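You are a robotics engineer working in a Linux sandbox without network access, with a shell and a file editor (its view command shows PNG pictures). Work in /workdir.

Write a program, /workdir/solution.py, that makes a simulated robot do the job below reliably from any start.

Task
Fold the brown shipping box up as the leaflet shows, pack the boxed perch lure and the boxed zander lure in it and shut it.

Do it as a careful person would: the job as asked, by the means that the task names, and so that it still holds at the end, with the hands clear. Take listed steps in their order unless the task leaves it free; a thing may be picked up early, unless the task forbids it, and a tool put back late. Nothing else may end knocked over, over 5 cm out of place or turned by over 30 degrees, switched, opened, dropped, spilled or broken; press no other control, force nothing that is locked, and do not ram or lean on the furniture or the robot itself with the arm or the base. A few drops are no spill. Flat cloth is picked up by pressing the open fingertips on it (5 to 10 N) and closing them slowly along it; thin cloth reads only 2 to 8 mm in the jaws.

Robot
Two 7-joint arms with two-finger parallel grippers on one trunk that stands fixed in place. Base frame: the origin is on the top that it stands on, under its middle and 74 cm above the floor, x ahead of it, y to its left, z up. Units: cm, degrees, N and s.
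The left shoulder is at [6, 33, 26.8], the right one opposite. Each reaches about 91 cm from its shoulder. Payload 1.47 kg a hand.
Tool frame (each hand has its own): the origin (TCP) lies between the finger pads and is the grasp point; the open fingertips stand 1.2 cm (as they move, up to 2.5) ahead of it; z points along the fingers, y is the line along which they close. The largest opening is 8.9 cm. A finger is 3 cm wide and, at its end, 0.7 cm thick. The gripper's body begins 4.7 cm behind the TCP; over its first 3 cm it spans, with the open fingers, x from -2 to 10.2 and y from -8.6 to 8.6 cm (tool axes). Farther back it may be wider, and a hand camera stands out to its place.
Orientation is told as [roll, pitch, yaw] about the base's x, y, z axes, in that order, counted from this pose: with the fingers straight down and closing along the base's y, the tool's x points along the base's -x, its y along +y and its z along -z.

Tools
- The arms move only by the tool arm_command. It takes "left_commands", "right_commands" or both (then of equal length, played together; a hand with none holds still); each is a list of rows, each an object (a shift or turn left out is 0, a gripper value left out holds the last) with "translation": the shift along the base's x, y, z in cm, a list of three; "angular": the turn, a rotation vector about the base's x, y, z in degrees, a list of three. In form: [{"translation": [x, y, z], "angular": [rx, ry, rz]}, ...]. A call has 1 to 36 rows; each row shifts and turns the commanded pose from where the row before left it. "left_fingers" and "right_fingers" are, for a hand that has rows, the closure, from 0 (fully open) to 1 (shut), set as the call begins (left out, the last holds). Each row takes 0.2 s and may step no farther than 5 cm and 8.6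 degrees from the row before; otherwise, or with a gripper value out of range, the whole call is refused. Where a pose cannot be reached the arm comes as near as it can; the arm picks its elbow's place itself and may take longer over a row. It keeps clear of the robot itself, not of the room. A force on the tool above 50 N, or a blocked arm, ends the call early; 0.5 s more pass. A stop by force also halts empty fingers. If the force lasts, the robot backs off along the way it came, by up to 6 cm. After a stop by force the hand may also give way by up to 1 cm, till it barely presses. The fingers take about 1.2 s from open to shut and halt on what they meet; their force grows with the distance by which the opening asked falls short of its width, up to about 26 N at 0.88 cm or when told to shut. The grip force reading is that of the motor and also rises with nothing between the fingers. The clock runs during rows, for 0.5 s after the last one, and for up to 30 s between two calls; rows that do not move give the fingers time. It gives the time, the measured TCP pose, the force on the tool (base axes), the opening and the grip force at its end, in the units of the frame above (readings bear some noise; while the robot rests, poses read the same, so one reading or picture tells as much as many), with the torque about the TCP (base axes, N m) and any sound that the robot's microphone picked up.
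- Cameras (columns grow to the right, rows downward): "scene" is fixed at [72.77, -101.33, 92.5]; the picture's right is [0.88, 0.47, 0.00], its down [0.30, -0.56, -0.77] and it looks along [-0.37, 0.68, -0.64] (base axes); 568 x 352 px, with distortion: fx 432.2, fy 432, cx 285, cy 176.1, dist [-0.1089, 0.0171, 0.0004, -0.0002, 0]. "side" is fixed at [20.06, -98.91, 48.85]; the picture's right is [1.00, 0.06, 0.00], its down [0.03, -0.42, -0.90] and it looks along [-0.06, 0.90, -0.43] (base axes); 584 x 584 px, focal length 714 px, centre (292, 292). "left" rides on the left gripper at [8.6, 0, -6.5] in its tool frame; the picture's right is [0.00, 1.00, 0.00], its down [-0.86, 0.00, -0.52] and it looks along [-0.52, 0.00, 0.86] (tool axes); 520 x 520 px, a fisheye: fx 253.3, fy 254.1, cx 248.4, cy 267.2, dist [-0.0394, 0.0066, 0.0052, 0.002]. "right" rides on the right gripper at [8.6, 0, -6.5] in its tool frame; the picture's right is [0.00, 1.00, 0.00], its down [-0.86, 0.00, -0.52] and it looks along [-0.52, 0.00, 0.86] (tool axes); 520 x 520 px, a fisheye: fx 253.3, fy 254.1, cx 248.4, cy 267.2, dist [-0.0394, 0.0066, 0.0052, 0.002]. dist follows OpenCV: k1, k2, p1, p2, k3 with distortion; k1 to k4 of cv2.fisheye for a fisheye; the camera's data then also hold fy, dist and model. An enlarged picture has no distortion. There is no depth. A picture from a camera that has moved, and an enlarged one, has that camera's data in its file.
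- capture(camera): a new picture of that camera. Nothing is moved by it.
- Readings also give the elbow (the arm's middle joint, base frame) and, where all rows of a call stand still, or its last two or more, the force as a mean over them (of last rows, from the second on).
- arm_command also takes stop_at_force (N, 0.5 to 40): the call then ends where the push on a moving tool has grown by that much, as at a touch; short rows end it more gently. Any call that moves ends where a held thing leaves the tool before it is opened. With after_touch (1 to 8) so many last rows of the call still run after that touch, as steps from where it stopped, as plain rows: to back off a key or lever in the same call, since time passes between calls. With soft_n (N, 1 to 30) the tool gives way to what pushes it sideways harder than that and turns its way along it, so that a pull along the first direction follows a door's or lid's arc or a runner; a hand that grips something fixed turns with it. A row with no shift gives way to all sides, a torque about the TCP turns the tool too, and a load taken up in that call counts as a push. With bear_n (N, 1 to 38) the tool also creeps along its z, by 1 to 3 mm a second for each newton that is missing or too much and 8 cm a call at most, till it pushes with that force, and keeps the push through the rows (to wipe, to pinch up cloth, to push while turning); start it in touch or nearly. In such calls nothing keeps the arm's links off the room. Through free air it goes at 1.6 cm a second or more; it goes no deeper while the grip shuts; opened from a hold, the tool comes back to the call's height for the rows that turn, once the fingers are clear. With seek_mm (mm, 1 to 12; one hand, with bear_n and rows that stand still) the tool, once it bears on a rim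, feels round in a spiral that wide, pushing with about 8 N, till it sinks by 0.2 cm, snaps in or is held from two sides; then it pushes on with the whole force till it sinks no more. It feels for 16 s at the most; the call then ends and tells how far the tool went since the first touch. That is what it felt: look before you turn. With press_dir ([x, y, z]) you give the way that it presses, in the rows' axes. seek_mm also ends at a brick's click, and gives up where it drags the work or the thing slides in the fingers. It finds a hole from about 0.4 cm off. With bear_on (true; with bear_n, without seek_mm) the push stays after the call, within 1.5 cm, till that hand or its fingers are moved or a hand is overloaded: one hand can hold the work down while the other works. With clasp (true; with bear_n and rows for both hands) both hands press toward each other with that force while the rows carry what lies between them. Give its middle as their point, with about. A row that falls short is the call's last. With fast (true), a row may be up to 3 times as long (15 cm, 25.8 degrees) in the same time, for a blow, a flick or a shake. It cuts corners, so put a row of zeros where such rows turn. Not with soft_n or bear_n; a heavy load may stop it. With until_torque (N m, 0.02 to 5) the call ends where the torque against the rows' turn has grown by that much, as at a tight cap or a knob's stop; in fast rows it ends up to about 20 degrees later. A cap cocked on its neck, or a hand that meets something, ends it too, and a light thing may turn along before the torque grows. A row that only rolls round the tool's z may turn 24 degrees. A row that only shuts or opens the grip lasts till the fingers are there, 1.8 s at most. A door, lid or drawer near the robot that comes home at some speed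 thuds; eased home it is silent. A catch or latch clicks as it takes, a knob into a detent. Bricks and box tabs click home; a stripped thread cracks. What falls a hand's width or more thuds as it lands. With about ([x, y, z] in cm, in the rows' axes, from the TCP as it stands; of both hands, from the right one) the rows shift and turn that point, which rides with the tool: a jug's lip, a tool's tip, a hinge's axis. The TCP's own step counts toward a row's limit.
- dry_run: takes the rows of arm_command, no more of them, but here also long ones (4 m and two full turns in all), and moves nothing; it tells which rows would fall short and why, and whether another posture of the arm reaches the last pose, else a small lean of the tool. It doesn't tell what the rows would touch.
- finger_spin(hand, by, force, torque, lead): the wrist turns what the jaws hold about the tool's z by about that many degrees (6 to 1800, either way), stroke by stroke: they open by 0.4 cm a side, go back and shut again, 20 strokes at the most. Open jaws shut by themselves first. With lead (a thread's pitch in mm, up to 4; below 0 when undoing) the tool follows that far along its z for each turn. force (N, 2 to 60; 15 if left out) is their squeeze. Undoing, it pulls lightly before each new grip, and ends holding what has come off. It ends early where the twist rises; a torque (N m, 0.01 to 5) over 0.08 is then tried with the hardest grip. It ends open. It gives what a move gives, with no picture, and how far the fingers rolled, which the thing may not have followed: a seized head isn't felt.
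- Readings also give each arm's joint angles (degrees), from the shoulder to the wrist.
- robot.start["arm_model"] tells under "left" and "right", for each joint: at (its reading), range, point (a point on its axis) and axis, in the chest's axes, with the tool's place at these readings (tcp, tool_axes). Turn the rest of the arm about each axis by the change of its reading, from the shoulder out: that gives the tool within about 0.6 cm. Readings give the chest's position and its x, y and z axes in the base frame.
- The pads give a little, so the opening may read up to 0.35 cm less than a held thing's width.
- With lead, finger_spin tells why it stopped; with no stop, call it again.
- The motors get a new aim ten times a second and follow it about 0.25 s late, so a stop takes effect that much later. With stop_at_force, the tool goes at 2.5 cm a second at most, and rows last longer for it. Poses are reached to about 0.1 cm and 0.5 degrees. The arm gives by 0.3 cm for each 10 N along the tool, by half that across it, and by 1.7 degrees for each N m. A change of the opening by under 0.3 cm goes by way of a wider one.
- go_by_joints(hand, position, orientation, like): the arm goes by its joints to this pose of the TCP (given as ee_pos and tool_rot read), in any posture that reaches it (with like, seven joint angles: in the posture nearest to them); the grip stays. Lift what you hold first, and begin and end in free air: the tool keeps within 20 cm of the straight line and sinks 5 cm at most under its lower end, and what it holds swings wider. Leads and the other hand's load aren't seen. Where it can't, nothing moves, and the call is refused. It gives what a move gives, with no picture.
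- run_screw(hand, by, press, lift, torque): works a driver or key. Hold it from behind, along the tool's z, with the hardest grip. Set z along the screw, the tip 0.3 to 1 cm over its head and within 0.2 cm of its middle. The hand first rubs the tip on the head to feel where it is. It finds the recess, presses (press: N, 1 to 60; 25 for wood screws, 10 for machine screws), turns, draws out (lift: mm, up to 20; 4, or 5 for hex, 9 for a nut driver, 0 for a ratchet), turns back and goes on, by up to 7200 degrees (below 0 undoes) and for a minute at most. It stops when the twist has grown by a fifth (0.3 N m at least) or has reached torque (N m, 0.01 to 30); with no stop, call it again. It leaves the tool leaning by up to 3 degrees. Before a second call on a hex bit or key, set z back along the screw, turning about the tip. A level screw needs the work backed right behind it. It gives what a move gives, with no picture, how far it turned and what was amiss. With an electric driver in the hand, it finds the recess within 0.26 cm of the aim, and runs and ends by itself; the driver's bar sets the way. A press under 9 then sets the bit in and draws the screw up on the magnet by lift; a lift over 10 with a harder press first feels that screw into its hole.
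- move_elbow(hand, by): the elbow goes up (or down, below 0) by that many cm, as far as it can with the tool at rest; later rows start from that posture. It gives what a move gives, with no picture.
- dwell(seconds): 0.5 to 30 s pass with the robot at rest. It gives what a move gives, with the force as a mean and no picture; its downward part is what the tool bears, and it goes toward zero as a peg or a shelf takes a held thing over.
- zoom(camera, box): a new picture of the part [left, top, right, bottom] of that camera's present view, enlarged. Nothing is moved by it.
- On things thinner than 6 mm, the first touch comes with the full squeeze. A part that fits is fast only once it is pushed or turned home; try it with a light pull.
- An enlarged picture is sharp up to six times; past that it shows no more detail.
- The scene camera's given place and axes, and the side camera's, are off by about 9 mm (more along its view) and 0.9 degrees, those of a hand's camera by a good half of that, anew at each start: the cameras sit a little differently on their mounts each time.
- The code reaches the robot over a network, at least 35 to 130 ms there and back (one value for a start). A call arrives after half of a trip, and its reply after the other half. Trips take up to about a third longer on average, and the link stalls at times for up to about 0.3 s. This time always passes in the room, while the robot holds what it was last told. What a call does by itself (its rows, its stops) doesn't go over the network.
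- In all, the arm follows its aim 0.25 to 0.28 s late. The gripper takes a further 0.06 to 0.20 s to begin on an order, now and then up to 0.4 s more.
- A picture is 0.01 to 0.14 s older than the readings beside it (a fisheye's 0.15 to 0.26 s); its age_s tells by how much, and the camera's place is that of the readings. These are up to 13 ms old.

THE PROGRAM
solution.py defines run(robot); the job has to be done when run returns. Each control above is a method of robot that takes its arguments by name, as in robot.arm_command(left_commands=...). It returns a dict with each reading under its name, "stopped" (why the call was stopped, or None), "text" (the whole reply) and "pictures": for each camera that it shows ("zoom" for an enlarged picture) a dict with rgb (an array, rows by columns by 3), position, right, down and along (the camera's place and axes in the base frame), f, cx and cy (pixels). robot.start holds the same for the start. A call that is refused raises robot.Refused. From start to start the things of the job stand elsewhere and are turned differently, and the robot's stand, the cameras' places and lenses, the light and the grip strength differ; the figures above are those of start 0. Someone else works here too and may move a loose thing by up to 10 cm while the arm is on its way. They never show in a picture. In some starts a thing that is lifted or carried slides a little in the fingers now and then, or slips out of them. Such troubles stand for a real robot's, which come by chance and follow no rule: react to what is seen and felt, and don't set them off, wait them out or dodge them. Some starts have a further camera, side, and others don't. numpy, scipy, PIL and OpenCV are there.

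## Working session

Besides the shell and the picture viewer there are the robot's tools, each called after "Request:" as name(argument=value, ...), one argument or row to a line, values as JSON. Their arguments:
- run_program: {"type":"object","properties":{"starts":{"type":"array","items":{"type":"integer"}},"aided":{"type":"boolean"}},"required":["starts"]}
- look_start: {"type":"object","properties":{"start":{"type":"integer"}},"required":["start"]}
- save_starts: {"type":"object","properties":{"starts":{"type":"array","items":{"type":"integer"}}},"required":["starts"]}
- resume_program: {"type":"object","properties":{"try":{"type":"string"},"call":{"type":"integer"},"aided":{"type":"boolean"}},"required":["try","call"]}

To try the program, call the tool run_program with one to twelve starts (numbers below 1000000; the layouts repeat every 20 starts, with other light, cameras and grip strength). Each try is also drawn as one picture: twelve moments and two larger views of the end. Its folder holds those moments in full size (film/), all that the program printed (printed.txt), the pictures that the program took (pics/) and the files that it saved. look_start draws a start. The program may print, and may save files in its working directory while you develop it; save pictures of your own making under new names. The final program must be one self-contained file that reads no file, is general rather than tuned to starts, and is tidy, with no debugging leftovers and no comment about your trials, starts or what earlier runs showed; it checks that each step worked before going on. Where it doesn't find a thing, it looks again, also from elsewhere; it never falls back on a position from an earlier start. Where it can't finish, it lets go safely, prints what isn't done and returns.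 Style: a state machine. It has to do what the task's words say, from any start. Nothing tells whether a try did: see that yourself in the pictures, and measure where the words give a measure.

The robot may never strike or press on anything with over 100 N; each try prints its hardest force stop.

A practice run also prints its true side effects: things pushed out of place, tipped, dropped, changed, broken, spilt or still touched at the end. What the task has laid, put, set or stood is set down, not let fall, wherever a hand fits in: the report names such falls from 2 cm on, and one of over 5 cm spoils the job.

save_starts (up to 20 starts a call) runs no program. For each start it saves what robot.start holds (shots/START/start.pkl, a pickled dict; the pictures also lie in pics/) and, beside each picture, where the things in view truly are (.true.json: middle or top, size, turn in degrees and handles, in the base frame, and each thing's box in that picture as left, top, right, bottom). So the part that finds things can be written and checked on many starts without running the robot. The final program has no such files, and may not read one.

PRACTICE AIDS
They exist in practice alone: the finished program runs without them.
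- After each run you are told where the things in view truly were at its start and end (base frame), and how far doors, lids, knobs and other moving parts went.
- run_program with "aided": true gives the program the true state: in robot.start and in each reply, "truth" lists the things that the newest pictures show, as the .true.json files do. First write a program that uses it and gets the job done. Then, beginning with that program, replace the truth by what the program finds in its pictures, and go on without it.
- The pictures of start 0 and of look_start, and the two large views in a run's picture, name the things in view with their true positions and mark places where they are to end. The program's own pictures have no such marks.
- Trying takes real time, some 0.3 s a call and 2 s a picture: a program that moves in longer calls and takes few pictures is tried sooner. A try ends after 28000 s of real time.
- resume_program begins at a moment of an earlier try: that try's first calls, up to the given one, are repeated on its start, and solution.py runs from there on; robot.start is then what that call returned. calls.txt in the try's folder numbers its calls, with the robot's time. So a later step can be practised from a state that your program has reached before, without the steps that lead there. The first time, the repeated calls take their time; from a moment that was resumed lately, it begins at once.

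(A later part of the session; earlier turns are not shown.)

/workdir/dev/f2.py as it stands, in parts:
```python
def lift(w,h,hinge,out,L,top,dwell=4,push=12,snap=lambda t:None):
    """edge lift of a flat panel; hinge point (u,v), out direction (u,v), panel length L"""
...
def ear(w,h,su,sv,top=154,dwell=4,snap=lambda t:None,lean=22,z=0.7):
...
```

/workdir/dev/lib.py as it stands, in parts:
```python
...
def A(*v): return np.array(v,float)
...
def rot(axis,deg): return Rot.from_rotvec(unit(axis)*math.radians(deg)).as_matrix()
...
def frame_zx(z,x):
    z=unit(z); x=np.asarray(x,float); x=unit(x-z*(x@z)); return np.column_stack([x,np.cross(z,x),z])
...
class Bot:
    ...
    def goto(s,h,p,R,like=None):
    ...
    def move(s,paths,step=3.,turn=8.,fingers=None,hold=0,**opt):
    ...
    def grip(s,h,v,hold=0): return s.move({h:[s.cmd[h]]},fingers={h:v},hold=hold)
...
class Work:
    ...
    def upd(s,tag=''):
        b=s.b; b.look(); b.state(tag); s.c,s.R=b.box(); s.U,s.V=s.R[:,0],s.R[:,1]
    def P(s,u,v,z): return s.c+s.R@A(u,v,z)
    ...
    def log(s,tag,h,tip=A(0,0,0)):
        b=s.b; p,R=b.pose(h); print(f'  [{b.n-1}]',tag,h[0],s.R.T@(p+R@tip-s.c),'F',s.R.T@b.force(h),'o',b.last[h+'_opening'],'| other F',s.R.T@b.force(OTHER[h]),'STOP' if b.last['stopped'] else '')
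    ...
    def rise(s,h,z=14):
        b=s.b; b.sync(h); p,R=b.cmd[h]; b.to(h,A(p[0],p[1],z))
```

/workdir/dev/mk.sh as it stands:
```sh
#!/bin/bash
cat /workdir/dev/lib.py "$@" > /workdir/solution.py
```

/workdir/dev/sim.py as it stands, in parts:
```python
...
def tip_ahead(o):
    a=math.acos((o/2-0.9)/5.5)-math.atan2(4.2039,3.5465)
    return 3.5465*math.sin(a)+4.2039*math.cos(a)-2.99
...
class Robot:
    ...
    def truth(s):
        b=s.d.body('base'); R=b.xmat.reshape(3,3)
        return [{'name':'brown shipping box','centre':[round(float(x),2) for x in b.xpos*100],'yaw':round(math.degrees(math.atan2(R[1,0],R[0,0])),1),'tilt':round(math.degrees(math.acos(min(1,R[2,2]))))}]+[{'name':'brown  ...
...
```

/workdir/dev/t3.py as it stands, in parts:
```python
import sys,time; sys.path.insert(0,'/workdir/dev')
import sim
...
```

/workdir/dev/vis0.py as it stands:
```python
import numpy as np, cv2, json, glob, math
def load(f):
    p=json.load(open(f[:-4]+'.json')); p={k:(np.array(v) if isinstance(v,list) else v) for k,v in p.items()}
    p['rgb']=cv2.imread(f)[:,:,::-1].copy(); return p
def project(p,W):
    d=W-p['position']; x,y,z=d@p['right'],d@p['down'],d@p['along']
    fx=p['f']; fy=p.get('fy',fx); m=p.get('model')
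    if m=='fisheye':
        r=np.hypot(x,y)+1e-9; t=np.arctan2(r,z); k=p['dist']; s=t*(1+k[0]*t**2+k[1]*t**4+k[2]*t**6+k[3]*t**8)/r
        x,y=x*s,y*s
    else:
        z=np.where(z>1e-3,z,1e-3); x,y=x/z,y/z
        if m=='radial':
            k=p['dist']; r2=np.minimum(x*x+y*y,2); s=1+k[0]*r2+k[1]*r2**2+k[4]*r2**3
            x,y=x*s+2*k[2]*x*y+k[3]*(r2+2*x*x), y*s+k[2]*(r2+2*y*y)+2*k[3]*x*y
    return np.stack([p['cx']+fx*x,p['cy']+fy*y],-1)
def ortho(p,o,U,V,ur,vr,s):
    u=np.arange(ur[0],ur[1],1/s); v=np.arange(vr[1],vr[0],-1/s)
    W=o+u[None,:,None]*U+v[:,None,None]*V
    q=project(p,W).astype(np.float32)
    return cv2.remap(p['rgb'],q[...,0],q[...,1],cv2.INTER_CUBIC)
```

Request:
run_program(
  starts=[15],
  aided=true,
)

```text
start 15: the program ran to its end; ended at 245 s after 134 calls; force stops 0; side effects: lure box is still touched; lure box inner is still touched; picture: runs/018_start15/film.png
truly, at the start (base frame, cm): brown shipping box middle [33.1, 11.2, 0.2], turned 95.0 degrees; boxed perch lure middle [35.6, 51.5, 1.9], turned 107.0 degrees; brown shipping box inside top [33.0, 11.2, 0.3], turned 95.0 degrees; boxed zander lure middle [27.4, 48.9, 1.9], turned 107.0 degrees; brown shipping box left front ear middle [43.4, -0.4, 0.2], turned to -0.0 degrees (shut 90.0, open 0.0); order board middle [28.2, 49.1, 0.6], turned 107.0 degrees; brown shipping box wall top middle [46.2, 12.3, 0.2], turned to -0.0 degrees (shut 90.0, open 0.0); brown shipping box front wall middle [42.8, 12.0, 0.2], turned to -0.0 degrees (shut 90.0, open 0.0); brown shipping box inner wall middle [49.5, 12.6, 0.2], turned to -0.0 degrees (shut 90.0, open 0.0); brown shipping box left side middle [34.2, -1.2, 0.2], turned to -0.0 degrees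 (shut 90.0, open 0.0); brown shipping box right front ear middle [41.3, 24.4, 0.2], turned to -0.0 degrees (shut 90.0, open 0.0); boxed roach lure middle [19.2, 46.3, 1.9], turned 107.0 degrees; brown shipping box right side middle [32.1, 23.6, 0.2], turned to -0.0 degrees (shut 90.0, open 0.0); brown shipping box left back ear middle [25.0, -2.0, 0.2], turned to 0.0 degrees (shut 90.0, open 0.0); brown shipping box back wall middle [23.4, 10.3, 0.2], turned to -0.0 degrees (shut 90.0, open 0.0); brown shipping box right back ear middle [22.8, 22.8, 0.2], turned to 0.0 degrees (shut 90.0, open 0.0)
truly, at the end (base frame, cm): brown shipping box middle [33.4, 12.4, 0.1], turned 96.0 degrees; boxed perch lure middle [35.6, 51.5, 1.9], turned 107.0 degrees; brown shipping box inside top [33.3, 12.4, 0.3], turned 96.0 degrees; boxed zander lure middle [27.4, 48.9, 1.9], turned 107.0 degrees; brown shipping box inner wall middle [40.0, 13.0, 6.2], turned to 49.0 degrees (shut 90.0, open 0.0); brown shipping box right front ear middle [39.2, 19.4, 3.2], turned to 88.4 degrees (shut 90.0, open 0.0); brown shipping box back wall middle [23.7, 11.4, 0.2], turned to 0.2 degrees (shut 90.0, open 0.0); brown shipping box wall top middle [43.2, 13.3, 5.6], turned to 67.5 degrees (shut 90.0, open 0.0); brown shipping box left back ear middle [27.5, 5.3, 3.2], turned to 85.6 degrees (shut 90.0, open 0.0); brown shipping box front wall middle [41.7, 13.2, 2.7], turned to 57.0 degrees (shut 90.0, open 0.0); brown shipping box right side middle [32.5, 21.7, 3.2], turned to 90.3 degrees (shut 90.0, open 0.0); brown shipping box left side middle [34.3, 3.0, 3.2], turned to 90.4 degrees (shut 90.0, open 0.0); brown shipping box right back ear middle [23.4, 22.0, 3.2], turned to -24.0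 degrees (shut 90.0, open 0.0); brown shipping box left front ear middle [40.4, 6.6, 3.2], turned to 88.1 degrees (shut 90.0, open 0.0); brown shipping box lid middle [14.6, 10.5, 0.2], turned to -0.2 degrees (shut 90.0, open 0.0); brown shipping box left lid wing middle [15.4, -0.7, 0.2], turned to 0.0 degrees (shut 90.0, open 0.0)
truly, parts that move: brown shipping box left front ear turns from 90 (shut) to 0 (open) degrees: -0 at the start, -49.4 to 150.4 on the way, 88.1 at the end; brown shipping box wall top turns from 90 (shut) to 0 (open) degrees: -0 at the start, -0 to 131.3 on the way, 67.5 at the end; brown shipping box front wall turns from 90 (shut) to 0 (open) degrees: -0 at the start, -0.1 to 90.5 on the way, 57 at the end; brown shipping box inner wall turns from 90 (shut) to 0 (open) degrees: -0 at the start, -4.1 to 62.5 on the way, 49 at the end; brown shipping box left side turns from 90 (shut) to 0 (open) degrees: -0 at the start, -0 to 152.4 on the way, 90.4 at the end; brown shipping box right front ear turns from 90 (shut) to 0 (open) degrees: -0 at the start, -50.4 to 150.4 on the way, 88.4 at the end; brown shipping box right side turns from 90 (shut) to 0 (open) degrees: -0 at the start, -0 to 152.7 on the way, 90.3 at the end; brown shipping box left back ear turns from 90 (shut) to 0 (open) degrees: 0 at the start, -49.4 to 148.4 on the way, 85.6 at the end
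18 lbe=86 lfe=87 ls=84 rbe=-24 rfe=87 rs=84 wt=24
  [104] top l [-0.01 -9.48  2.44] F [-0.42 -3.07  1.3 ] o 0.0 | other F [-4.07  4.35 22.3 ] 
     box [33.4, 12.3, 0.1] 96.0 0 fw=1 iw=20 lbe=86 lfe=88 ls=84 rbe=-24 rfe=88 rs=84 wt=131
  [107] apex l [  0.04 -14.56   2.53] F [-0.74 -1.33 -0.4 ] o 0.0 | other F [-1.62  0.87 17.8 ] 
     box [33.5, 12.3, 0.2] 96.0 0 fw=1 iw=10 lbe=86 lfe=87 ls=84 rbe=-24 rfe=87 rs=84 wt=80
  [109] a39 l [  0.05 -13.27   6.43] F [ 0.74 -4.4   0.  ] o 0.0 | other F [-3.33  2.76 21.2 ] 
     box [33.5, 12.3, 0.1] 96.0 0 fw=33 iw=10 lbe=86 lfe=87 ls=84 rbe=-24 rfe=87 rs=84 wt=80
  [112] a90 l [ 0.07 -9.6   8.49] F [ 10.07 -12.32  30.9 ] o 0.0 | other F [-2.91  2.92 20.8 ] 
     box [33.4, 12.3, 0.1] 96.0 0 fw=71 iw=-4 lbe=86 lfe=111 ls=87 rbe=-24 rfe=111 rs=87 wt=105
  [114] back l [ -0.   -13.62  14.39] F [0.81 0.02 0.3 ] o 0.0 | other F [-3.67  3.3  20.6 ] 
     box [33.4, 12.3, 0.1] 96.0 0 fw=34 iw=3 lbe=86 lfe=87 ls=88 rbe=-24 rfe=87 rs=88 wt=76
  [118] on l [  5.15 -10.23   7.88] F [ 1.16 -2.33  2.9 ] o 5.01 | other F [-3.18  3.25 21.3 ] 
     box [33.4, 12.3, 0.1] 96.0 0 fw=39 iw=8 lbe=86 lfe=87 ls=88 rbe=-24 rfe=87 rs=88 wt=99
  [120] up l [ 5.02 -5.73  8.12] F [-0.07 -1.6   2.4 ] o 5.21 | other F [-3.63  2.79 20.9 ] 
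     box [33.4, 12.3, 0.1] 96.0 0 fw=88 iw=4 lbe=86 lfe=91 ls=88 rbe=-24 rfe=93 rs=88 wt=84
  [122] rot l [ 4.88 -4.95  7.47] F [ 0.26 -1.33  4.7 ] o 5.15 | other F [-3.53  2.78 21.7 ] 
     box [33.4, 12.3, 0.1] 96.0 0 fw=90 iw=10 lbe=86 lfe=94 ls=90 rbe=-24 rfe=93 rs=90 wt=92
  [124] down l [ 4.86 -5.23  6.2 ] F [  3.6  -10.73  14.5 ] o 5.39 | other F [-3.28  2.26 21.9 ] 
     box [33.4, 12.3, 0.1] 96.0 0 fw=90 iw=32 lbe=86 lfe=93 ls=90 rbe=-24 rfe=93 rs=90 wt=97
  [126] pinch l [ 4.85 -5.96  5.77] F [  2.93 -14.18   8.3 ] o 4.44 | other F [-2.55  3.49 21.4 ] 
     box [33.4, 12.4, 0.1] 96.0 0 fw=90 iw=55 lbe=86 lfe=92 ls=90 rbe=-24 rfe=92 rs=90 wt=97
  [128] pinch l [ 4.85 -6.16  5.56] F [ 2.74 -1.7  10.8 ] o 4.15 | other F [-2.99  3.13 20.8 ] 
     box [33.4, 12.4, 0.1] 96.0 0 fw=90 iw=62 lbe=86 lfe=92 ls=90 rbe=-24 rfe=92 rs=90 wt=97
  [130] pinch l [ 4.85 -6.19  5.55] F [-0.06  6.14 11.8 ] o 4.1 | other F [-2.95  2.52 19.5 ] 
     box [33.4, 12.4, 0.1] 96.0 0 fw=90 iw=62 lbe=86 lfe=90 ls=90 rbe=-24 rfe=90 rs=90 wt=97
  [133] free l [ 4.77 -6.24  9.02] F [0.13 0.29 7.8 ] o 3.1 | other F [-2.32  2.76 20.9 ] STOP
     box [33.4, 12.4, 0.1] 96.0 0 fw=57 iw=44 lbe=86 lfe=88 ls=90 rbe=-24 rfe=88 rs=90 wt=72
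```

```bash
cd /workdir; cat runs/018*/printed.txt | grep -v -e down -e edge | cut -c1-100 | head -52
```

```text
     box [33.1, 11.2, 0.2] 95.0 0 
  [4] hold r [-4.97 -0.12  0.5 ] F [-5.33  6.79 20.4 ] o 4.3 | other F [-0.96 -0.62  0.8 ] 
  [10] a45 l [13.79  0.03  4.23] F [6.46 0.44 3.3 ] o 0.01 | other F [-6.03  3.34 22.1 ] 
     box [33.2, 11.2, 0.2] 95.0 0 rs=43
  [12] rel l [15.14 -0.09  0.56] F [ 3.77 -0.53  0.9 ] o 0.01 | other F [-7.2   3.74 22.7 ] 
     box [33.2, 11.2, 0.2] 95.0 0 rs=18
  [14] a51 l [13.18 -0.04  3.57] F [ 3.59 -1.42  0.6 ] o 0.01 | other F [-7.13  4.54 22.5 ] 
     box [33.2, 11.2, 0.2] 95.0 0 rs=52
  [17] top l [ 5.66 -0.04  2.19] F [4.77 1.69 8.3 ] o 0.01 | other F [-6.11  3.55 21.4 ] 
     box [33.2, 11.2, 0.2] 95.0 0 rbe=-50 rfe=-50 rs=153
    side box [33.2, 11.2, 0.2] 95.0 0 rbe=-24 rfe=-24 rs=88
  [24] hold l [ 4.99 -0.25  0.48] F [ 0.96  6.44 21.  ] o 4.35 | other F [ 0.21  0.08 -0.5 ] 
  [31] a45 r [-13.91  -0.02   4.06] F [-10.9   -0.65   5.6 ] o 0.0 | other F [ 3.64  3.7  21.9 ] 
     box [33.3, 11.3, 0.2] 95.0 0 ls=41 rbe=-24 rfe=-24 rs=88
  [33] rel r [-15.14   0.     0.44] F [-5.71  1.3   2.6 ] o 0.0 | other F [ 4.87  3.99 22.8 ] 
     box [33.3, 11.3, 0.2] 95.0 0 ls=17 rbe=-24 rfe=-24 rs=88
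  [35] a51 r [-13.03  -0.1    3.31] F [-5.83  1.01  2.6 ] o 0.0 | other F [ 5.05  3.77 22.  ] 
     box [33.3, 11.3, 0.2] 95.0 0 ls=53 rbe=-24 rfe=-24 rs=88
  [38] top r [-5.54 -0.05  2.24] F [-5.49  2.69  7.5 ] o 0.0 | other F [ 3.76  2.78 22.1 ] 
     box [33.3, 11.3, 0.1] 95.0 0 lbe=-49 lfe=-49 ls=152 rbe=-24 rfe=-24 rs=88
    side box [33.3, 11.3, 0.2] 95.0 0 lbe=-24 lfe=-24 ls=87 rbe=-24 rfe=-24 rs=88
  [44] e1 r [-3.46  7.91  3.11] F [0.72 0.24 0.  ] o 0.0 | other F [ 2.59  3.19 23.8 ] 
     box [33.3, 11.3, 0.2] 95.0 0 lbe=93 lfe=-24 ls=91 rbe=-24 rfe=-24 rs=88
  [47] ear r [-5.69  4.08  3.19] F [0.46 0.66 0.8 ] o 0.0 | other F [ 1.13  3.72 22.3 ] 
     box [33.4, 11.3, 0.2] 95.0 0 lbe=148 lfe=-24 ls=84 rbe=-24 rfe=-24 rs=88
  [49] rel r [-4.43 10.1  10.99] F [ 0.89 -1.28  1.3 ] o 0.0 | other F [ 2.02  3.54 23.  ] 
     box [33.4, 11.3, 0.2] 95.0 0 lbe=86 lfe=-24 ls=84 rbe=-24 rfe=-24 rs=88
  [53] e1 r [-3.34 -8.01  3.18] F [-0.05 -0.6  -0.4 ] o 0.0 | other F [ 2.99  2.05 21.5 ] 
     box [33.4, 11.3, 0.2] 95.0 0 lbe=86 lfe=94 ls=89 rbe=-24 rfe=-24 rs=88
  [56] ear r [-5.69 -4.09  3.09] F [ 0.59 -1.26  0.6 ] o 0.0 | other F [ 3.38  3.02 22.1 ] 
     box [33.4, 11.3, 0.2] 95.0 0 lbe=86 lfe=150 ls=84 rbe=-24 rfe=-24 rs=88
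  [58] rel r [ -4.37 -10.04  10.95] F [ 0.45 -0.64  0.2 ] o 0.0 | other F [ 2.57  1.78 20.9 ] 
     box [33.4, 11.2, 0.2] 95.0 0 lbe=86 lfe=87 ls=84 rbe=-24 rfe=-24 rs=88
    ears box [33.3, 11.9, 0.2] 96.0 0 lbe=86 lfe=87 ls=84 rbe=-24 rfe=-24 rs=80
  [66] hold r [-4.97 -0.12  0.49] F [-5.43  2.88 22.8 ] o 4.31 | other F [-0.12 -0.19 -0.5 ] 
  SHORT ['left hand out of reach, approached as far as the arm can: row 4 (row 4: joint 2, 4 at its 
  SHORT ['left hand out of reach, approached as far as the arm can: row 1 (row 1: joint 2, 4 at its 
  SHORT ['left hand out of reach, approached as far as the arm can: row 1 (row 1: joint 2, 4 at its 
  [70] e1 l [15.1   6.88 11.88] F [ 0.36  0.57 -0.6 ] o 0.0 | other F [-5.36  2.57 21.9 ] 
     box [33.4, 12.1, 0.2] 96.0 0 lbe=86 lfe=87 ls=84 rbe=-24 rfe=-24 rs=80
  SHORT ['left hand out of reach, approached as far as the arm can: row 3 (row 3: joint 2, 4 at its 
  [73] ear l [13.49  6.83 10.88] F [-0.22 -0.18  0.2 ] o 0.0 | other F [-4.62  2.9  21.8 ] 
     box [33.4, 12.1, 0.2] 96.0 0 lbe=86 lfe=87 ls=84 rbe=-24 rfe=-24 rs=80
  SHORT ["left hand out of reach, approached as far as the arm can: row 3 (row 3: the arm would meet
  [75] rel l [11.31  6.11  8.77] F [ 0.87 -0.29  0.3 ] o 0.0 | other F [-4.09  4.15 22.4 ] 
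     box [33.4, 12.1, 0.2] 96.0 0 lbe=86 lfe=87 ls=84 rbe=-24 rfe=-24 rs=80
  [79] e1 l [ 3.57 -8.05  3.31] F [-0.25 -0.48  0.  ] o 0.0 | other F [-3.49  4.09 21.7 ] 
     box [33.4, 12.1, 0.2] 96.0 0 lbe=86 lfe=87 ls=84 rbe=-24 rfe=94 rs=89
  [82] ear l [ 5.88 -4.07  3.31] F [-0.38  0.24  0.1 ] o 0.0 | other F [-3.36  3.47 21.3 ] 
     box [33.4, 12.1, 0.2] 96.0 0 lbe=86 lfe=87 ls=84 rbe=-24 rfe=150 rs=84
  [84] rel l [  4.49 -10.13  11.06] F [ 1.16 -0.42  0.3 ] o 0.0 | other F [-3.41  2.97 21.6 ] 
     box [33.4, 12.1, 0.2] 96.0 0 lbe=86 lfe=87 ls=84 rbe=-24 rfe=87 rs=84
```

```bash
cd /workdir; cat runs/018*/printed.txt | grep -e SHORT -e TEXT | cut -c1-330;  cat runs/018*/printed.txt | sed -n '/\[9[0-9]\]/,/\[104\]/p' | cut -c1-100; tail -22 runs/018*/calls.txt | tr '\n' ';'; ls runs/018*/film
```

```text
  SHORT ['left hand out of reach, approached as far as the arm can: row 4 (row 4: joint 2, 4 at its end (1 is at the shoulder); short by 2.2 cm and 4.0 degrees)']
  SHORT ['left hand out of reach, approached as far as the arm can: row 1 (row 1: joint 2, 4 at its end (1 is at the shoulder); short by 2.4 cm and 2.0 degrees)']
  SHORT ['left hand out of reach, approached as far as the arm can: row 1 (row 1: joint 2, 4 at its end (1 is at the shoulder); short by 0.8 cm and 1.0 degrees)']
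  SHORT ['left hand out of reach, approached as far as the arm can: row 3 (row 3: joint 2, 4 at its end (1 is at the shoulder); short by 0.9 cm and 1.0 degrees)']
  SHORT ["left hand out of reach, approached as far as the arm can: row 3 (row 3: the arm would meet the robot's body; short by 1.2 cm and 2.0 degrees)"]
  [91] hold r [-0.26  3.52  0.52] F [-5.7   4.12 21.5 ] o 4.32 | other F [ 0.2  -0.02  0.  ] 
  [94] down l [  0.01 -20.21  -0.28] F [-0.15  0.52  0.9 ] o 0.0 | other F [-4.89  2.22 21.5 ] 
  [95] edge l [ -0.   -19.39  -0.26] F [-0.19 -3.7   0.  ] o 0.0 | other F [-4.29  2.26 20.2 ] 
  [96] edge l [ -0.01 -19.39  -0.16] F [ 0.05 -8.15  0.4 ] o 0.0 | other F [-4.92  2.02 21.  ] 
  [97] a45 l [  0.03 -17.86   4.7 ] F [ 1.51 -7.6   2.4 ] o 0.0 | other F [-4.55  3.6  21.8 ] 
     box [33.5, 12.3, 0.1] 96.0 0 fw=7 iw=15 lbe=86 lfe=87 ls=84 rbe=-24 rfe=87 rs=84 wt=20
  [99] rel l [  0.09 -19.33   0.72] F [-1.5  -7.58  0.5 ] o 0.0 | other F [-4.61  4.   21.9 ] 
     box [33.5, 12.3, 0.1] 96.0 0 lbe=86 lfe=87 ls=84 rbe=-24 rfe=87 rs=84 wt=6
  [101] a51 l [  0.08 -17.81   4.2 ] F [  0.83 -12.15   6.1 ] o 0.0 | other F [-4.87  4.33 22.5 ] 
     box [33.4, 12.3, 0.1] 96.0 0 iw=18 lbe=86 lfe=87 ls=84 rbe=-24 rfe=87 rs=84 wt=24
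  [104] top l [-0.01 -9.48  2.44] F [-0.42 -3.07  1.3 ] o 0.0 | other F [-4.07  4.35 22.3 ] 
113 222.9 s capture;114 225.0 s arm_command;115 225.0 s capture;116 227.3 s go_by_joints;117 228.9 s arm_command;118 229.9 s arm_command;119 230.0 s capture;120 232.4 s arm_command;121 232.5 s capture;122 234.2 s arm_command;123 234.2 s capture;124 235.6 s arm_command;125 235.7 s capture;126 237.3 s arm_command;127 237.4 s capture;128 239.0 s arm_command;129 239.1 s capture;130 240.7 s arm_command;131 240.8 s capture;132 243.3 s arm_command;133 244.4 s arm_command;134 244.5 s capture;00_0s.png
01_25s.png
02_50s.png
03_83s.png
04_102s.png
05_124s.png
06_160s.png
07_195s.png
08_223s.png
09_234s.png
10_239s.png
11_245s.png
```

View /workdir/runs/018_start15/film.png

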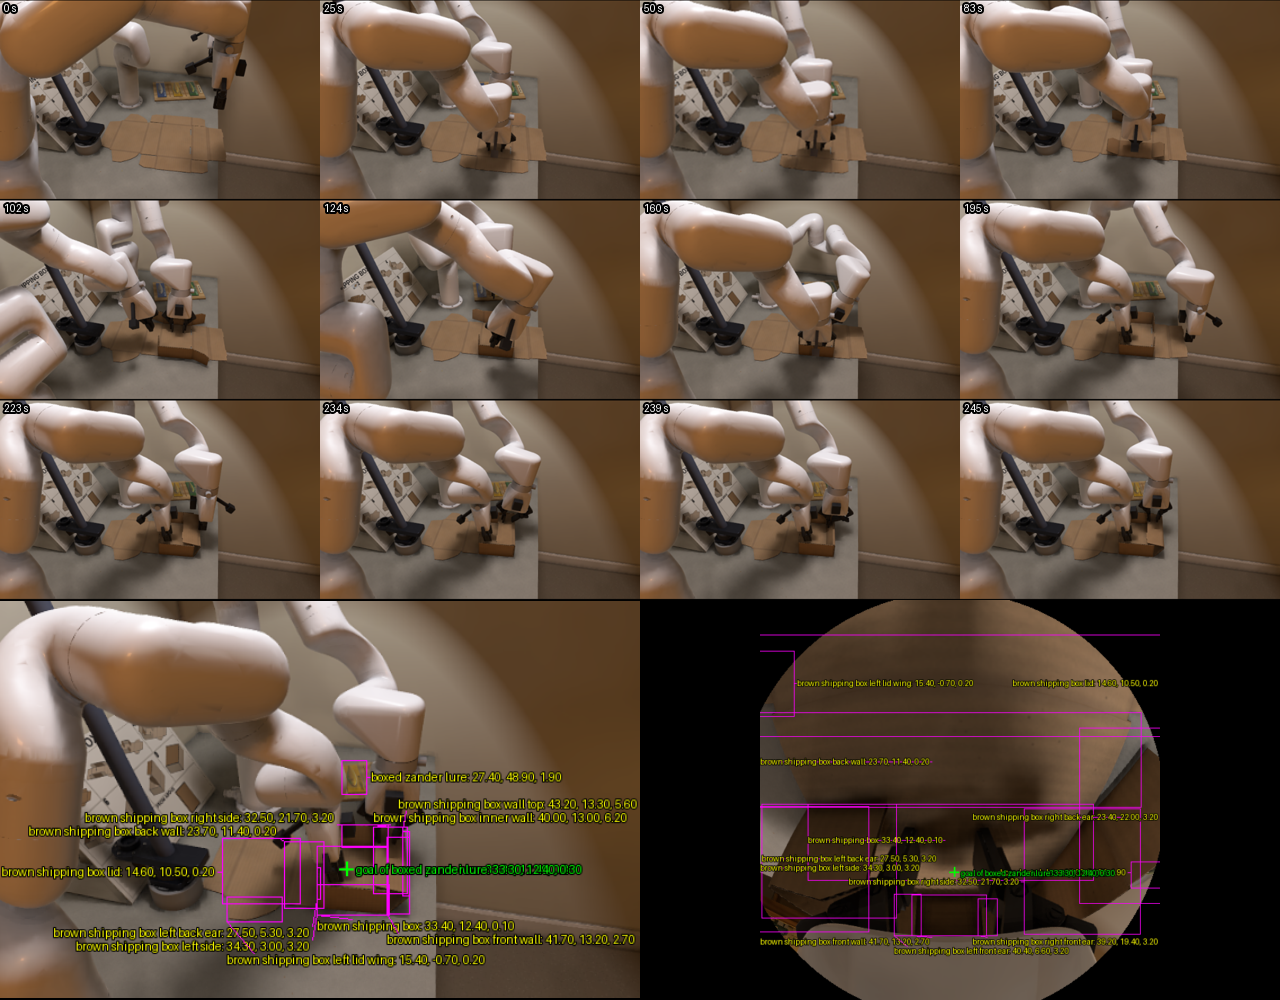

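```bash
cd /workdir; ls runs/018*/pics | tail -8; python3 - <<'E'
import cv2,glob,numpy as np
fs=sorted(glob.glob('/workdir/runs/018_start15/pics/*_scene.png'))[-8:]
ims=[cv2.resize(cv2.imread(f)[150:290,290:420],None,fx=2.6,fy=2.6,interpolation=cv2.INTER_CUBIC) for f in fs]
ims=[(255*(i/255.)**.6).astype('u1') for i in ims]
cv2.imwrite('/tmp/a.png',np.vstack([np.hstack(ims[:4]),np.hstack(ims[4:])]))
E
```

```text
144_scene.json
144_scene.png
146_scene.json
146_scene.png
148_scene.json
148_scene.png
151_scene.json
151_scene.png
```

View /tmp/a.png

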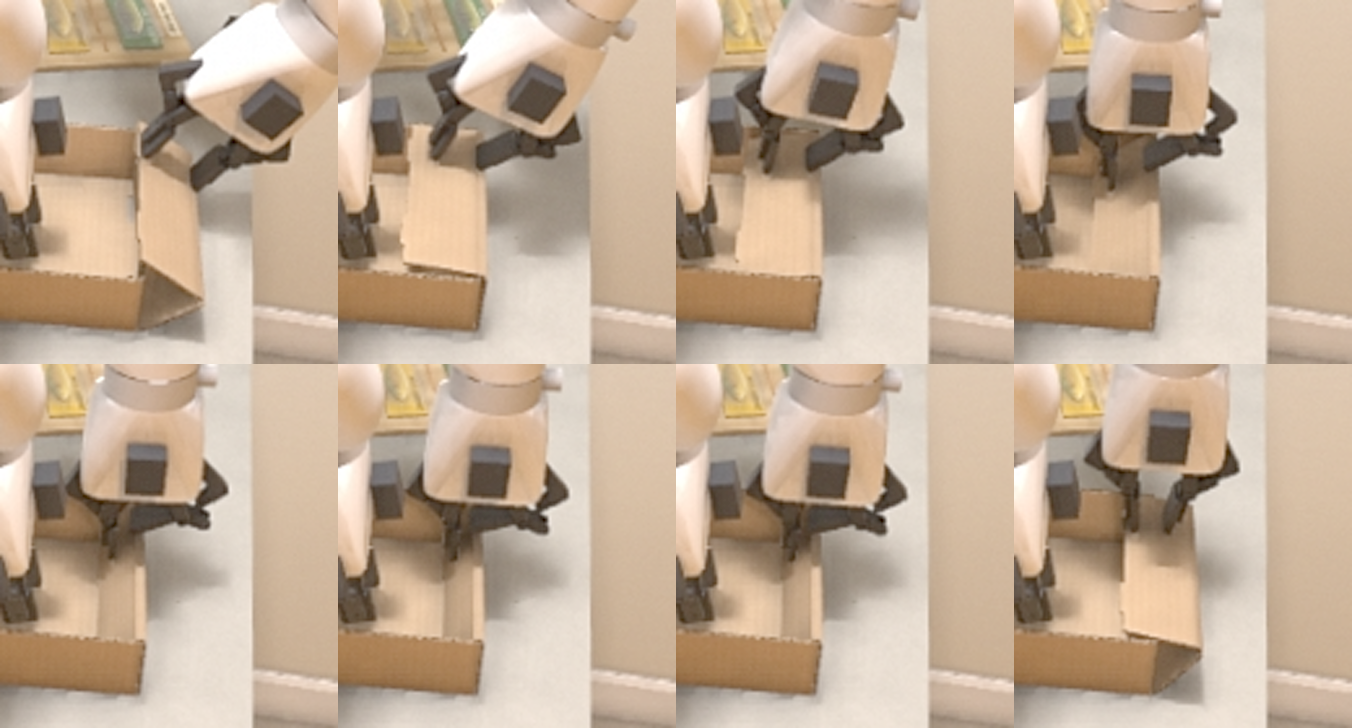

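```bash
cd /workdir
python3 - <<'E'
import json,glob
for i in range(20):
    T={}
    for f in glob.glob(f'shots/{i}/pics/*.true.json'):
        for t in json.load(open(f))['things']: T[t['name']]=t
    g=lambda n:(T[n]['centre'][:2],T[n].get('yaw')) if n in T else None
    print(i,'box',g('brown shipping box'),'board',g('order board'),'perch',g('boxed perch lure'),'zander',g('boxed zander lure'),[n for n in T if 'box' not in n and n!='order board'])
E
python3 - <<'E'
import sys; sys.path.insert(0,'/workdir/dev')
from vis0 import *
ims=[]
for i in range(20):
    p=load(f'/workdir/shots/{i}/pics/000_scene.png')
    im=ortho(p,np.zeros(3),np.array([0,-1.,0]),np.array([1.,0,0]),(-70,70),(-30,65),2.0)
    im=(255*(im/255.)**.7).astype('u1')
    for x in range(0,61,20): im[int((65-x)*2),::4]=(0,255,255)
    for y in range(-60,61,20): im[::4,int((70+y)*2)]=(0,255,255)
    cv2.putText(im,str(i),(3,14),0,.5,(255,255,0),2); ims.append(im)
cv2.imwrite('/tmp/a.png',np.vstack([np.hstack(ims[i:i+5]) for i in range(0,20,5)])[:,:,::-1])
E
```

```text
0 box ([17.8, -16.6], 180.0) board ([24.6, 29.0], 1.0) perch ([24.7, 21.2], 1.0) zander ([24.5, 29.8], 1.0) []
1 box ([24.9, -8.4], 80.0) board ([29.0, 22.4], 174.0) perch ([29.8, 30.1], 174.0) zander ([28.9, 21.6], 174.0) []
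2 box ([21.5, -2.6], 113.0) board ([26.5, 31.3], -89.0) perch ([18.7, 31.3], -89.0) zander ([27.3, 31.4], -89.0) []
3 box ([23.5, -15.1], 160.0) board ([25.0, 28.6], 164.0) perch ([27.2, 36.1], 164.0) zander ([24.8, 27.9], 164.0) []
4 box ([28.8, -12.2], 89.0) board ([28.5, 22.0], -90.0) perch ([20.7, 21.9], -90.0) zander ([29.3, 22.0], -90.0) []
5 box ([9.3, -15.2], -4.0) board ([18.3, -50.7], -87.0) perch ([10.5, -51.1], -87.0) zander ([19.1, -50.7], -87.0) []
6 box ([21.8, -6.3], 74.0) board ([29.1, 28.9], 91.0) perch ([36.9, 29.0], 91.0) zander ([28.3, 28.9], 91.0) []
7 box ([20.7, -6.1], 74.0) board ([27.0, 25.8], -93.0) perch ([19.2, 26.2], -93.0) zander ([27.8, 25.8], -93.0) []
8 box ([17.3, -6.4], 176.0) board ([23.3, 39.0], 8.0) perch ([24.4, 31.3], 8.0) zander ([23.2, 39.8], 8.0) []
9 box ([31.9, -8.4], 126.0) board ([28.0, 24.5], 18.0) perch ([30.4, 17.0], 18.0) zander ([27.8, 25.2], 18.0) []
10 box ([8.3, 15.3], 92.0) board ([9.8, 54.3], 84.0) perch ([17.6, 53.5], 84.0) zander ([9.0, 54.3], 84.0) []
11 box ([27.8, 0.0], 109.0) board ([24.7, 33.2], -13.0) perch ([22.9, 25.6], -13.0) zander ([24.9, 33.9], -13.0) []
12 box ([24.4, -8.3], 58.0) board ([33.4, 26.8], 154.0) perch ([36.8, 33.8], 154.0) zander ([33.0, 26.1], 154.0) []
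13 box ([12.1, -18.0], 14.0) board ([8.3, -52.2], 101.0) perch ([16.0, -50.7], 101.0) zander ([7.5, -52.4], 101.0) []
14 box ([18.2, 15.4], 146.0) board ([7.5, 49.5], -89.0) perch ([-0.3, 49.3], -89.0) zander ([8.3, 49.5], -89.0) []
15 box ([33.1, 11.2], 95.0) board ([28.2, 49.1], 107.0) perch ([35.6, 51.5], 107.0) zander ([27.4, 48.9], 107.0) []
16 box ([16.7, -14.1], -20.0) board ([10.5, -61.7], -14.0) perch ([8.6, -69.3], -14.0) zander ([10.6, -61.0], -14.0) []
17 box ([18.7, 4.0], 140.0) board ([28.7, 45.9], 76.0) perch ([36.3, 44.1], 76.0) zander ([27.9, 46.1], 76.0) []
18 box ([3.8, 13.5], 173.0) board ([7.5, 56.6], 27.0) perch ([11.0, 49.7], 27.0) zander ([7.1, 57.4], 27.0) []
19 box ([16.3, 13.5], 70.0) board ([13.1, 50.1], -95.0) perch ([5.4, 50.8], -95.0) zander ([13.9, 50.0], -95.0) []
```

View /tmp/a.png

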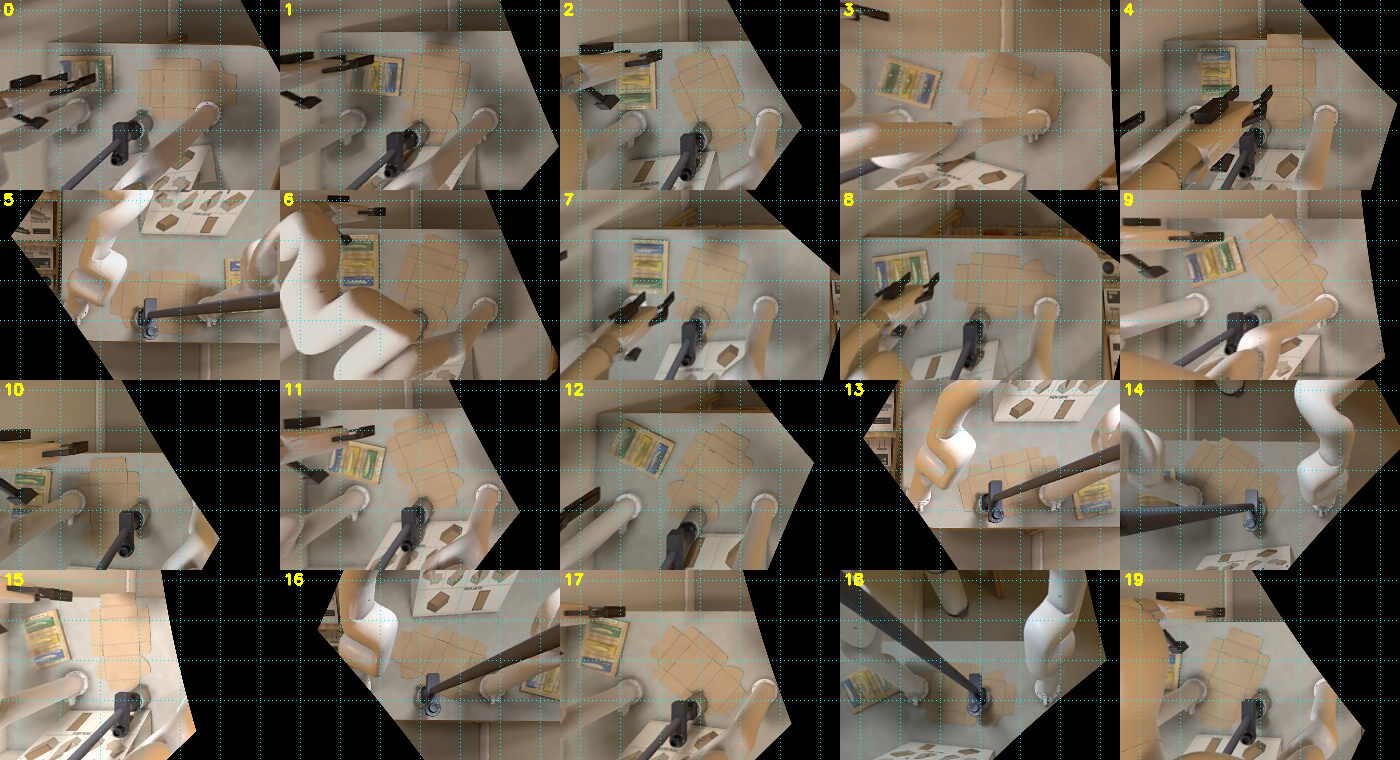

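```bash
cd /workdir
cat > dev/e11.py <<'E'
def run(robot):
    b=Bot(robot); w=Work(b); h='right'
    def drag(o,n,d,a,bear,step=1.0,turn=3):
        R=b.cmd[h][1]; b.grip(h,1-o/8.9); p=w.P(0,2,0.3+tip_ahead(o)); b.move({h:[(p+3*Z,R),(p+0.5*Z,R)]})
        b.move({h:[b.cmd[h]]},hold=8,bear_n=n); p,R=b.cmd[h]; c0=w.c; y0=b.truth['brown shipping box']['yaw']
        b.move({h:[(p+A(*d,0),rot(Z,a)@R)]},step=step,turn=turn,**({'bear_n':n} if bear else {})); w.log('drag',h)
        w.rise(h,6); w.upd(); print('   o',o,'n',n,'asked',d,a,'bear',bear,'step',step,'got',w.c-c0,b.truth['brown shipping box']['yaw']-y0)
    b.goto(h,w.P(0,2,10),frame_zx(-Z,Y))
    drag(8.9,20,(0,-9),0,False)
    drag(8.9,20,(0,0),30,False)
    drag(8.9,20,(0,0),-30,True,turn=8)
    drag(8.9,20,(-8,0),0,False,step=2.5)
    drag(8.9,10,(0,-6),20,True,step=2.5,turn=8)
    drag(0,20,(8,6),-20,False,step=2.5,turn=8)
    drag(6,30,(-3,-3),15,False,step=2.5,turn=8)
E
dev/mk.sh dev/e11.py
```

```text
(no output)
```

Request:
run_program(
  starts=[15],
  aided=true,
)

```text
start 15: the program ran to its end; ended at 55 s after 44 calls; force stops 1, the hardest at 50 N; side effects: none; picture: runs/019_start15/film.png
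truly, at the start (base frame, cm): brown shipping box middle [33.1, 11.2, 0.2], turned 95.0 degrees; boxed perch lure middle [35.6, 51.5, 1.9], turned 107.0 degrees; brown shipping box inside top [33.0, 11.2, 0.3], turned 95.0 degrees; boxed zander lure middle [27.4, 48.9, 1.9], turned 107.0 degrees; brown shipping box left front ear middle [43.4, -0.4, 0.2], turned to -0.0 degrees (shut 90.0, open 0.0); order board middle [28.2, 49.1, 0.6], turned 107.0 degrees; brown shipping box wall top middle [46.2, 12.3, 0.2], turned to -0.0 degrees (shut 90.0, open 0.0); brown shipping box front wall middle [42.8, 12.0, 0.2], turned to -0.0 degrees (shut 90.0, open 0.0); brown shipping box inner wall middle [49.5, 12.6, 0.2], turned to -0.0 degrees (shut 90.0, open 0.0); brown shipping box left side middle [34.2, -1.2, 0.2], turned to -0.0 degrees (shut 90.0, open 0.0); brown shipping box right front ear middle [41.3, 24.4, 0.2], turned to -0.0 degrees (shut 90.0, open 0.0); boxed roach lure middle [19.2, 46.3, 1.9], turned 107.0 degrees; brown shipping box right side middle [32.1, 23.6, 0.2], turned to -0.0 degrees (shut 90.0, open 0.0); brown shipping box left back ear middle [25.0, -2.0, 0.2], turned to 0.0 degrees (shut 90.0, open 0.0); brown shipping box back wall middle [23.4, 10.3, 0.2], turned to -0.0 degrees (shut 90.0, open 0.0); brown shipping box right back ear middle [22.8, 22.8, 0.2], turned to 0.0 degrees (shut 90.0, open 0.0)
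truly, at the end (base frame, cm): brown shipping box middle [28.5, 0.2, 0.2], turned 96.0 degrees; boxed perch lure middle [35.6, 51.5, 1.9], turned 107.0 degrees; brown shipping box inside top [28.3, 0.2, 0.3], turned 96.0 degrees; boxed zander lure middle [27.4, 48.9, 1.9], turned 107.0 degrees; brown shipping box back wall middle [18.8, -0.8, 0.2], turned to -0.0 degrees (shut 90.0, open 0.0); brown shipping box left side middle [29.8, -12.2, 0.2], turned to 0.3 degrees (shut 90.0, open 0.0); brown shipping box left back ear middle [20.5, -13.2, 0.2], turned to 0.4 degrees (shut 90.0, open 0.0); brown shipping box front wall middle [38.1, 1.2, 0.2], turned to 0.1 degrees (shut 90.0, open 0.0); brown shipping box right side middle [27.2, 12.6, 0.2], turned to 0.3 degrees (shut 90.0, open 0.0); brown shipping box right back ear middle [17.9, 11.6, 0.2], turned to 0.3 degrees (shut 90.0, open 0.0); brown shipping box lid middle [9.6, -1.8, 0.2], turned to 0.1 degrees (shut 90.0, open 0.0); brown shipping box left front ear middle [39.0, -11.2, 0.2], turned to 0.3 degrees (shut 90.0, open 0.0); brown shipping box wall top middle [41.5, 1.5, 0.2], turned to 0.0 degrees (shut 90.0, open 0.0); brown shipping box left lid wing middle [10.5, -12.9, 0.2], turned to 0.2 degrees (shut 90.0, open 0.0); brown shipping box right front ear middle [36.4, 13.5, 0.2], turned to 0.3 degrees (shut 90.0, open 0.0); brown shipping box right lid wing middle [8.1, 9.3, 0.2], turned to 0.2 degrees (shut 90.0, open 0.0)
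truly, parts that move: brown shipping box left front ear turns from 90 (shut) to 0 (open) degrees: -0 at the start, -0 to 0.3 on the way, 0.3 at the end; brown shipping box wall top turns from 90 (shut) to 0 (open) degrees: -0 at the start, -0 to -0 on the way, 0 at the end; brown shipping box front wall turns from 90 (shut) to 0 (open) degrees: -0 at the start, -0 to 0.2 on the way, 0.1 at the end; brown shipping box inner wall turns from 90 (shut) to 0 (open) degrees: -0 at the start, -0 to -0 on the way, 0 at the end; brown shipping box left side turns from 90 (shut) to 0 (open) degrees: -0 at the start, -0 to 0.3 on the way, 0.3 at the end; brown shipping box right front ear turns from 90 (shut) to 0 (open) degrees: -0 at the start, -0 to 0.3 on the way, 0.3 at the end; brown shipping box right side turns from 90 (shut) to 0 (open) degrees: -0 at the start, -0 to 0.4 on the way, 0.3 at the end; brown shipping box left back ear turns from 90 (shut) to 0 (open) degrees: 0 at the start, 0 to 0.4 on the way, 0.4 at the end
     box [33.1, 11.2, 0.2] 95.0 0 
  [6] drag r [-8.46  2.71  1.08] F [ 3.06  1.74 10.4 ] o 9.13 | other F [ 0.58 -0.25 -0.4 ] 
     box [33.6, 3.7, 0.2] 93.0 0 
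   o 8.9 n 20 asked (0, -9) 0 bear False step 1.0 got [ 0.5 -7.5  0. ] -2.0
  [12] drag r [0.22 1.85 1.13] F [2.92 2.25 9.  ] o 9.1 | other F [ 0.38 -0.42  0.9 ] 
     box [33.7, 3.8, 0.2] 93.0 0 
   o 8.9 n 20 asked (0, 0) 30 bear False step 1.0 got [0.1 0.1 0. ] 0.0
  [18] drag r [0.35 1.76 1.14] F [-2.42 -0.27 18.  ] o 9.17 | other F [0.83 0.46 0.5 ] 
     box [33.7, 3.9, 0.2] 93.0 0 
   o 8.9 n 20 asked (0, 0) -30 bear True step 1.0 got [0.  0.1 0. ] 0.0
  [24] drag r [0.73 9.59 1.37] F [-0.78 -5.37 13.5 ] o 9.04 | other F [0.22 0.39 0.7 ] 
     box [28.9, 4.3, 0.2] 93.0 0 
   o 8.9 n 20 asked (-8, 0) 0 bear False step 2.5 got [-4.8  0.4  0. ] 0.0
  [30] drag r [-5.64  2.16  1.42] F [3.43 0.42 7.3 ] o 9.01 | other F [ 0.38 -0.42  0.6 ] 
     box [29.5, 1.3, 0.2] 95.0 0 
   o 8.9 n 10 asked (0, -6) 20 bear True step 2.5 got [ 0.6 -3.   0. ] 2.0
  [36] drag r [-0.01  2.06  2.74] F [-0.63 -0.35  1.1 ] o 0.0 | other F [-0.55  0.55  0.1 ] STOP
     box [29.8, 1.6, 0.2] 95.0 0 
   o 0 n 20 asked (8, 6) -20 bear False step 2.5 got [0.3 0.3 0. ] 0.0
  [42] drag r [-2.21  4.43  2.22] F [ 2.7  -5.86 17.4 ] o 6.15 | other F [0.32 0.17 0.  ] 
     box [28.5, 0.2, 0.2] 96.0 0 
   o 6 n 30 asked (-3, -3) 15 bear False step 2.5 got [-1.3 -1.4  0. ] 1.0
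```

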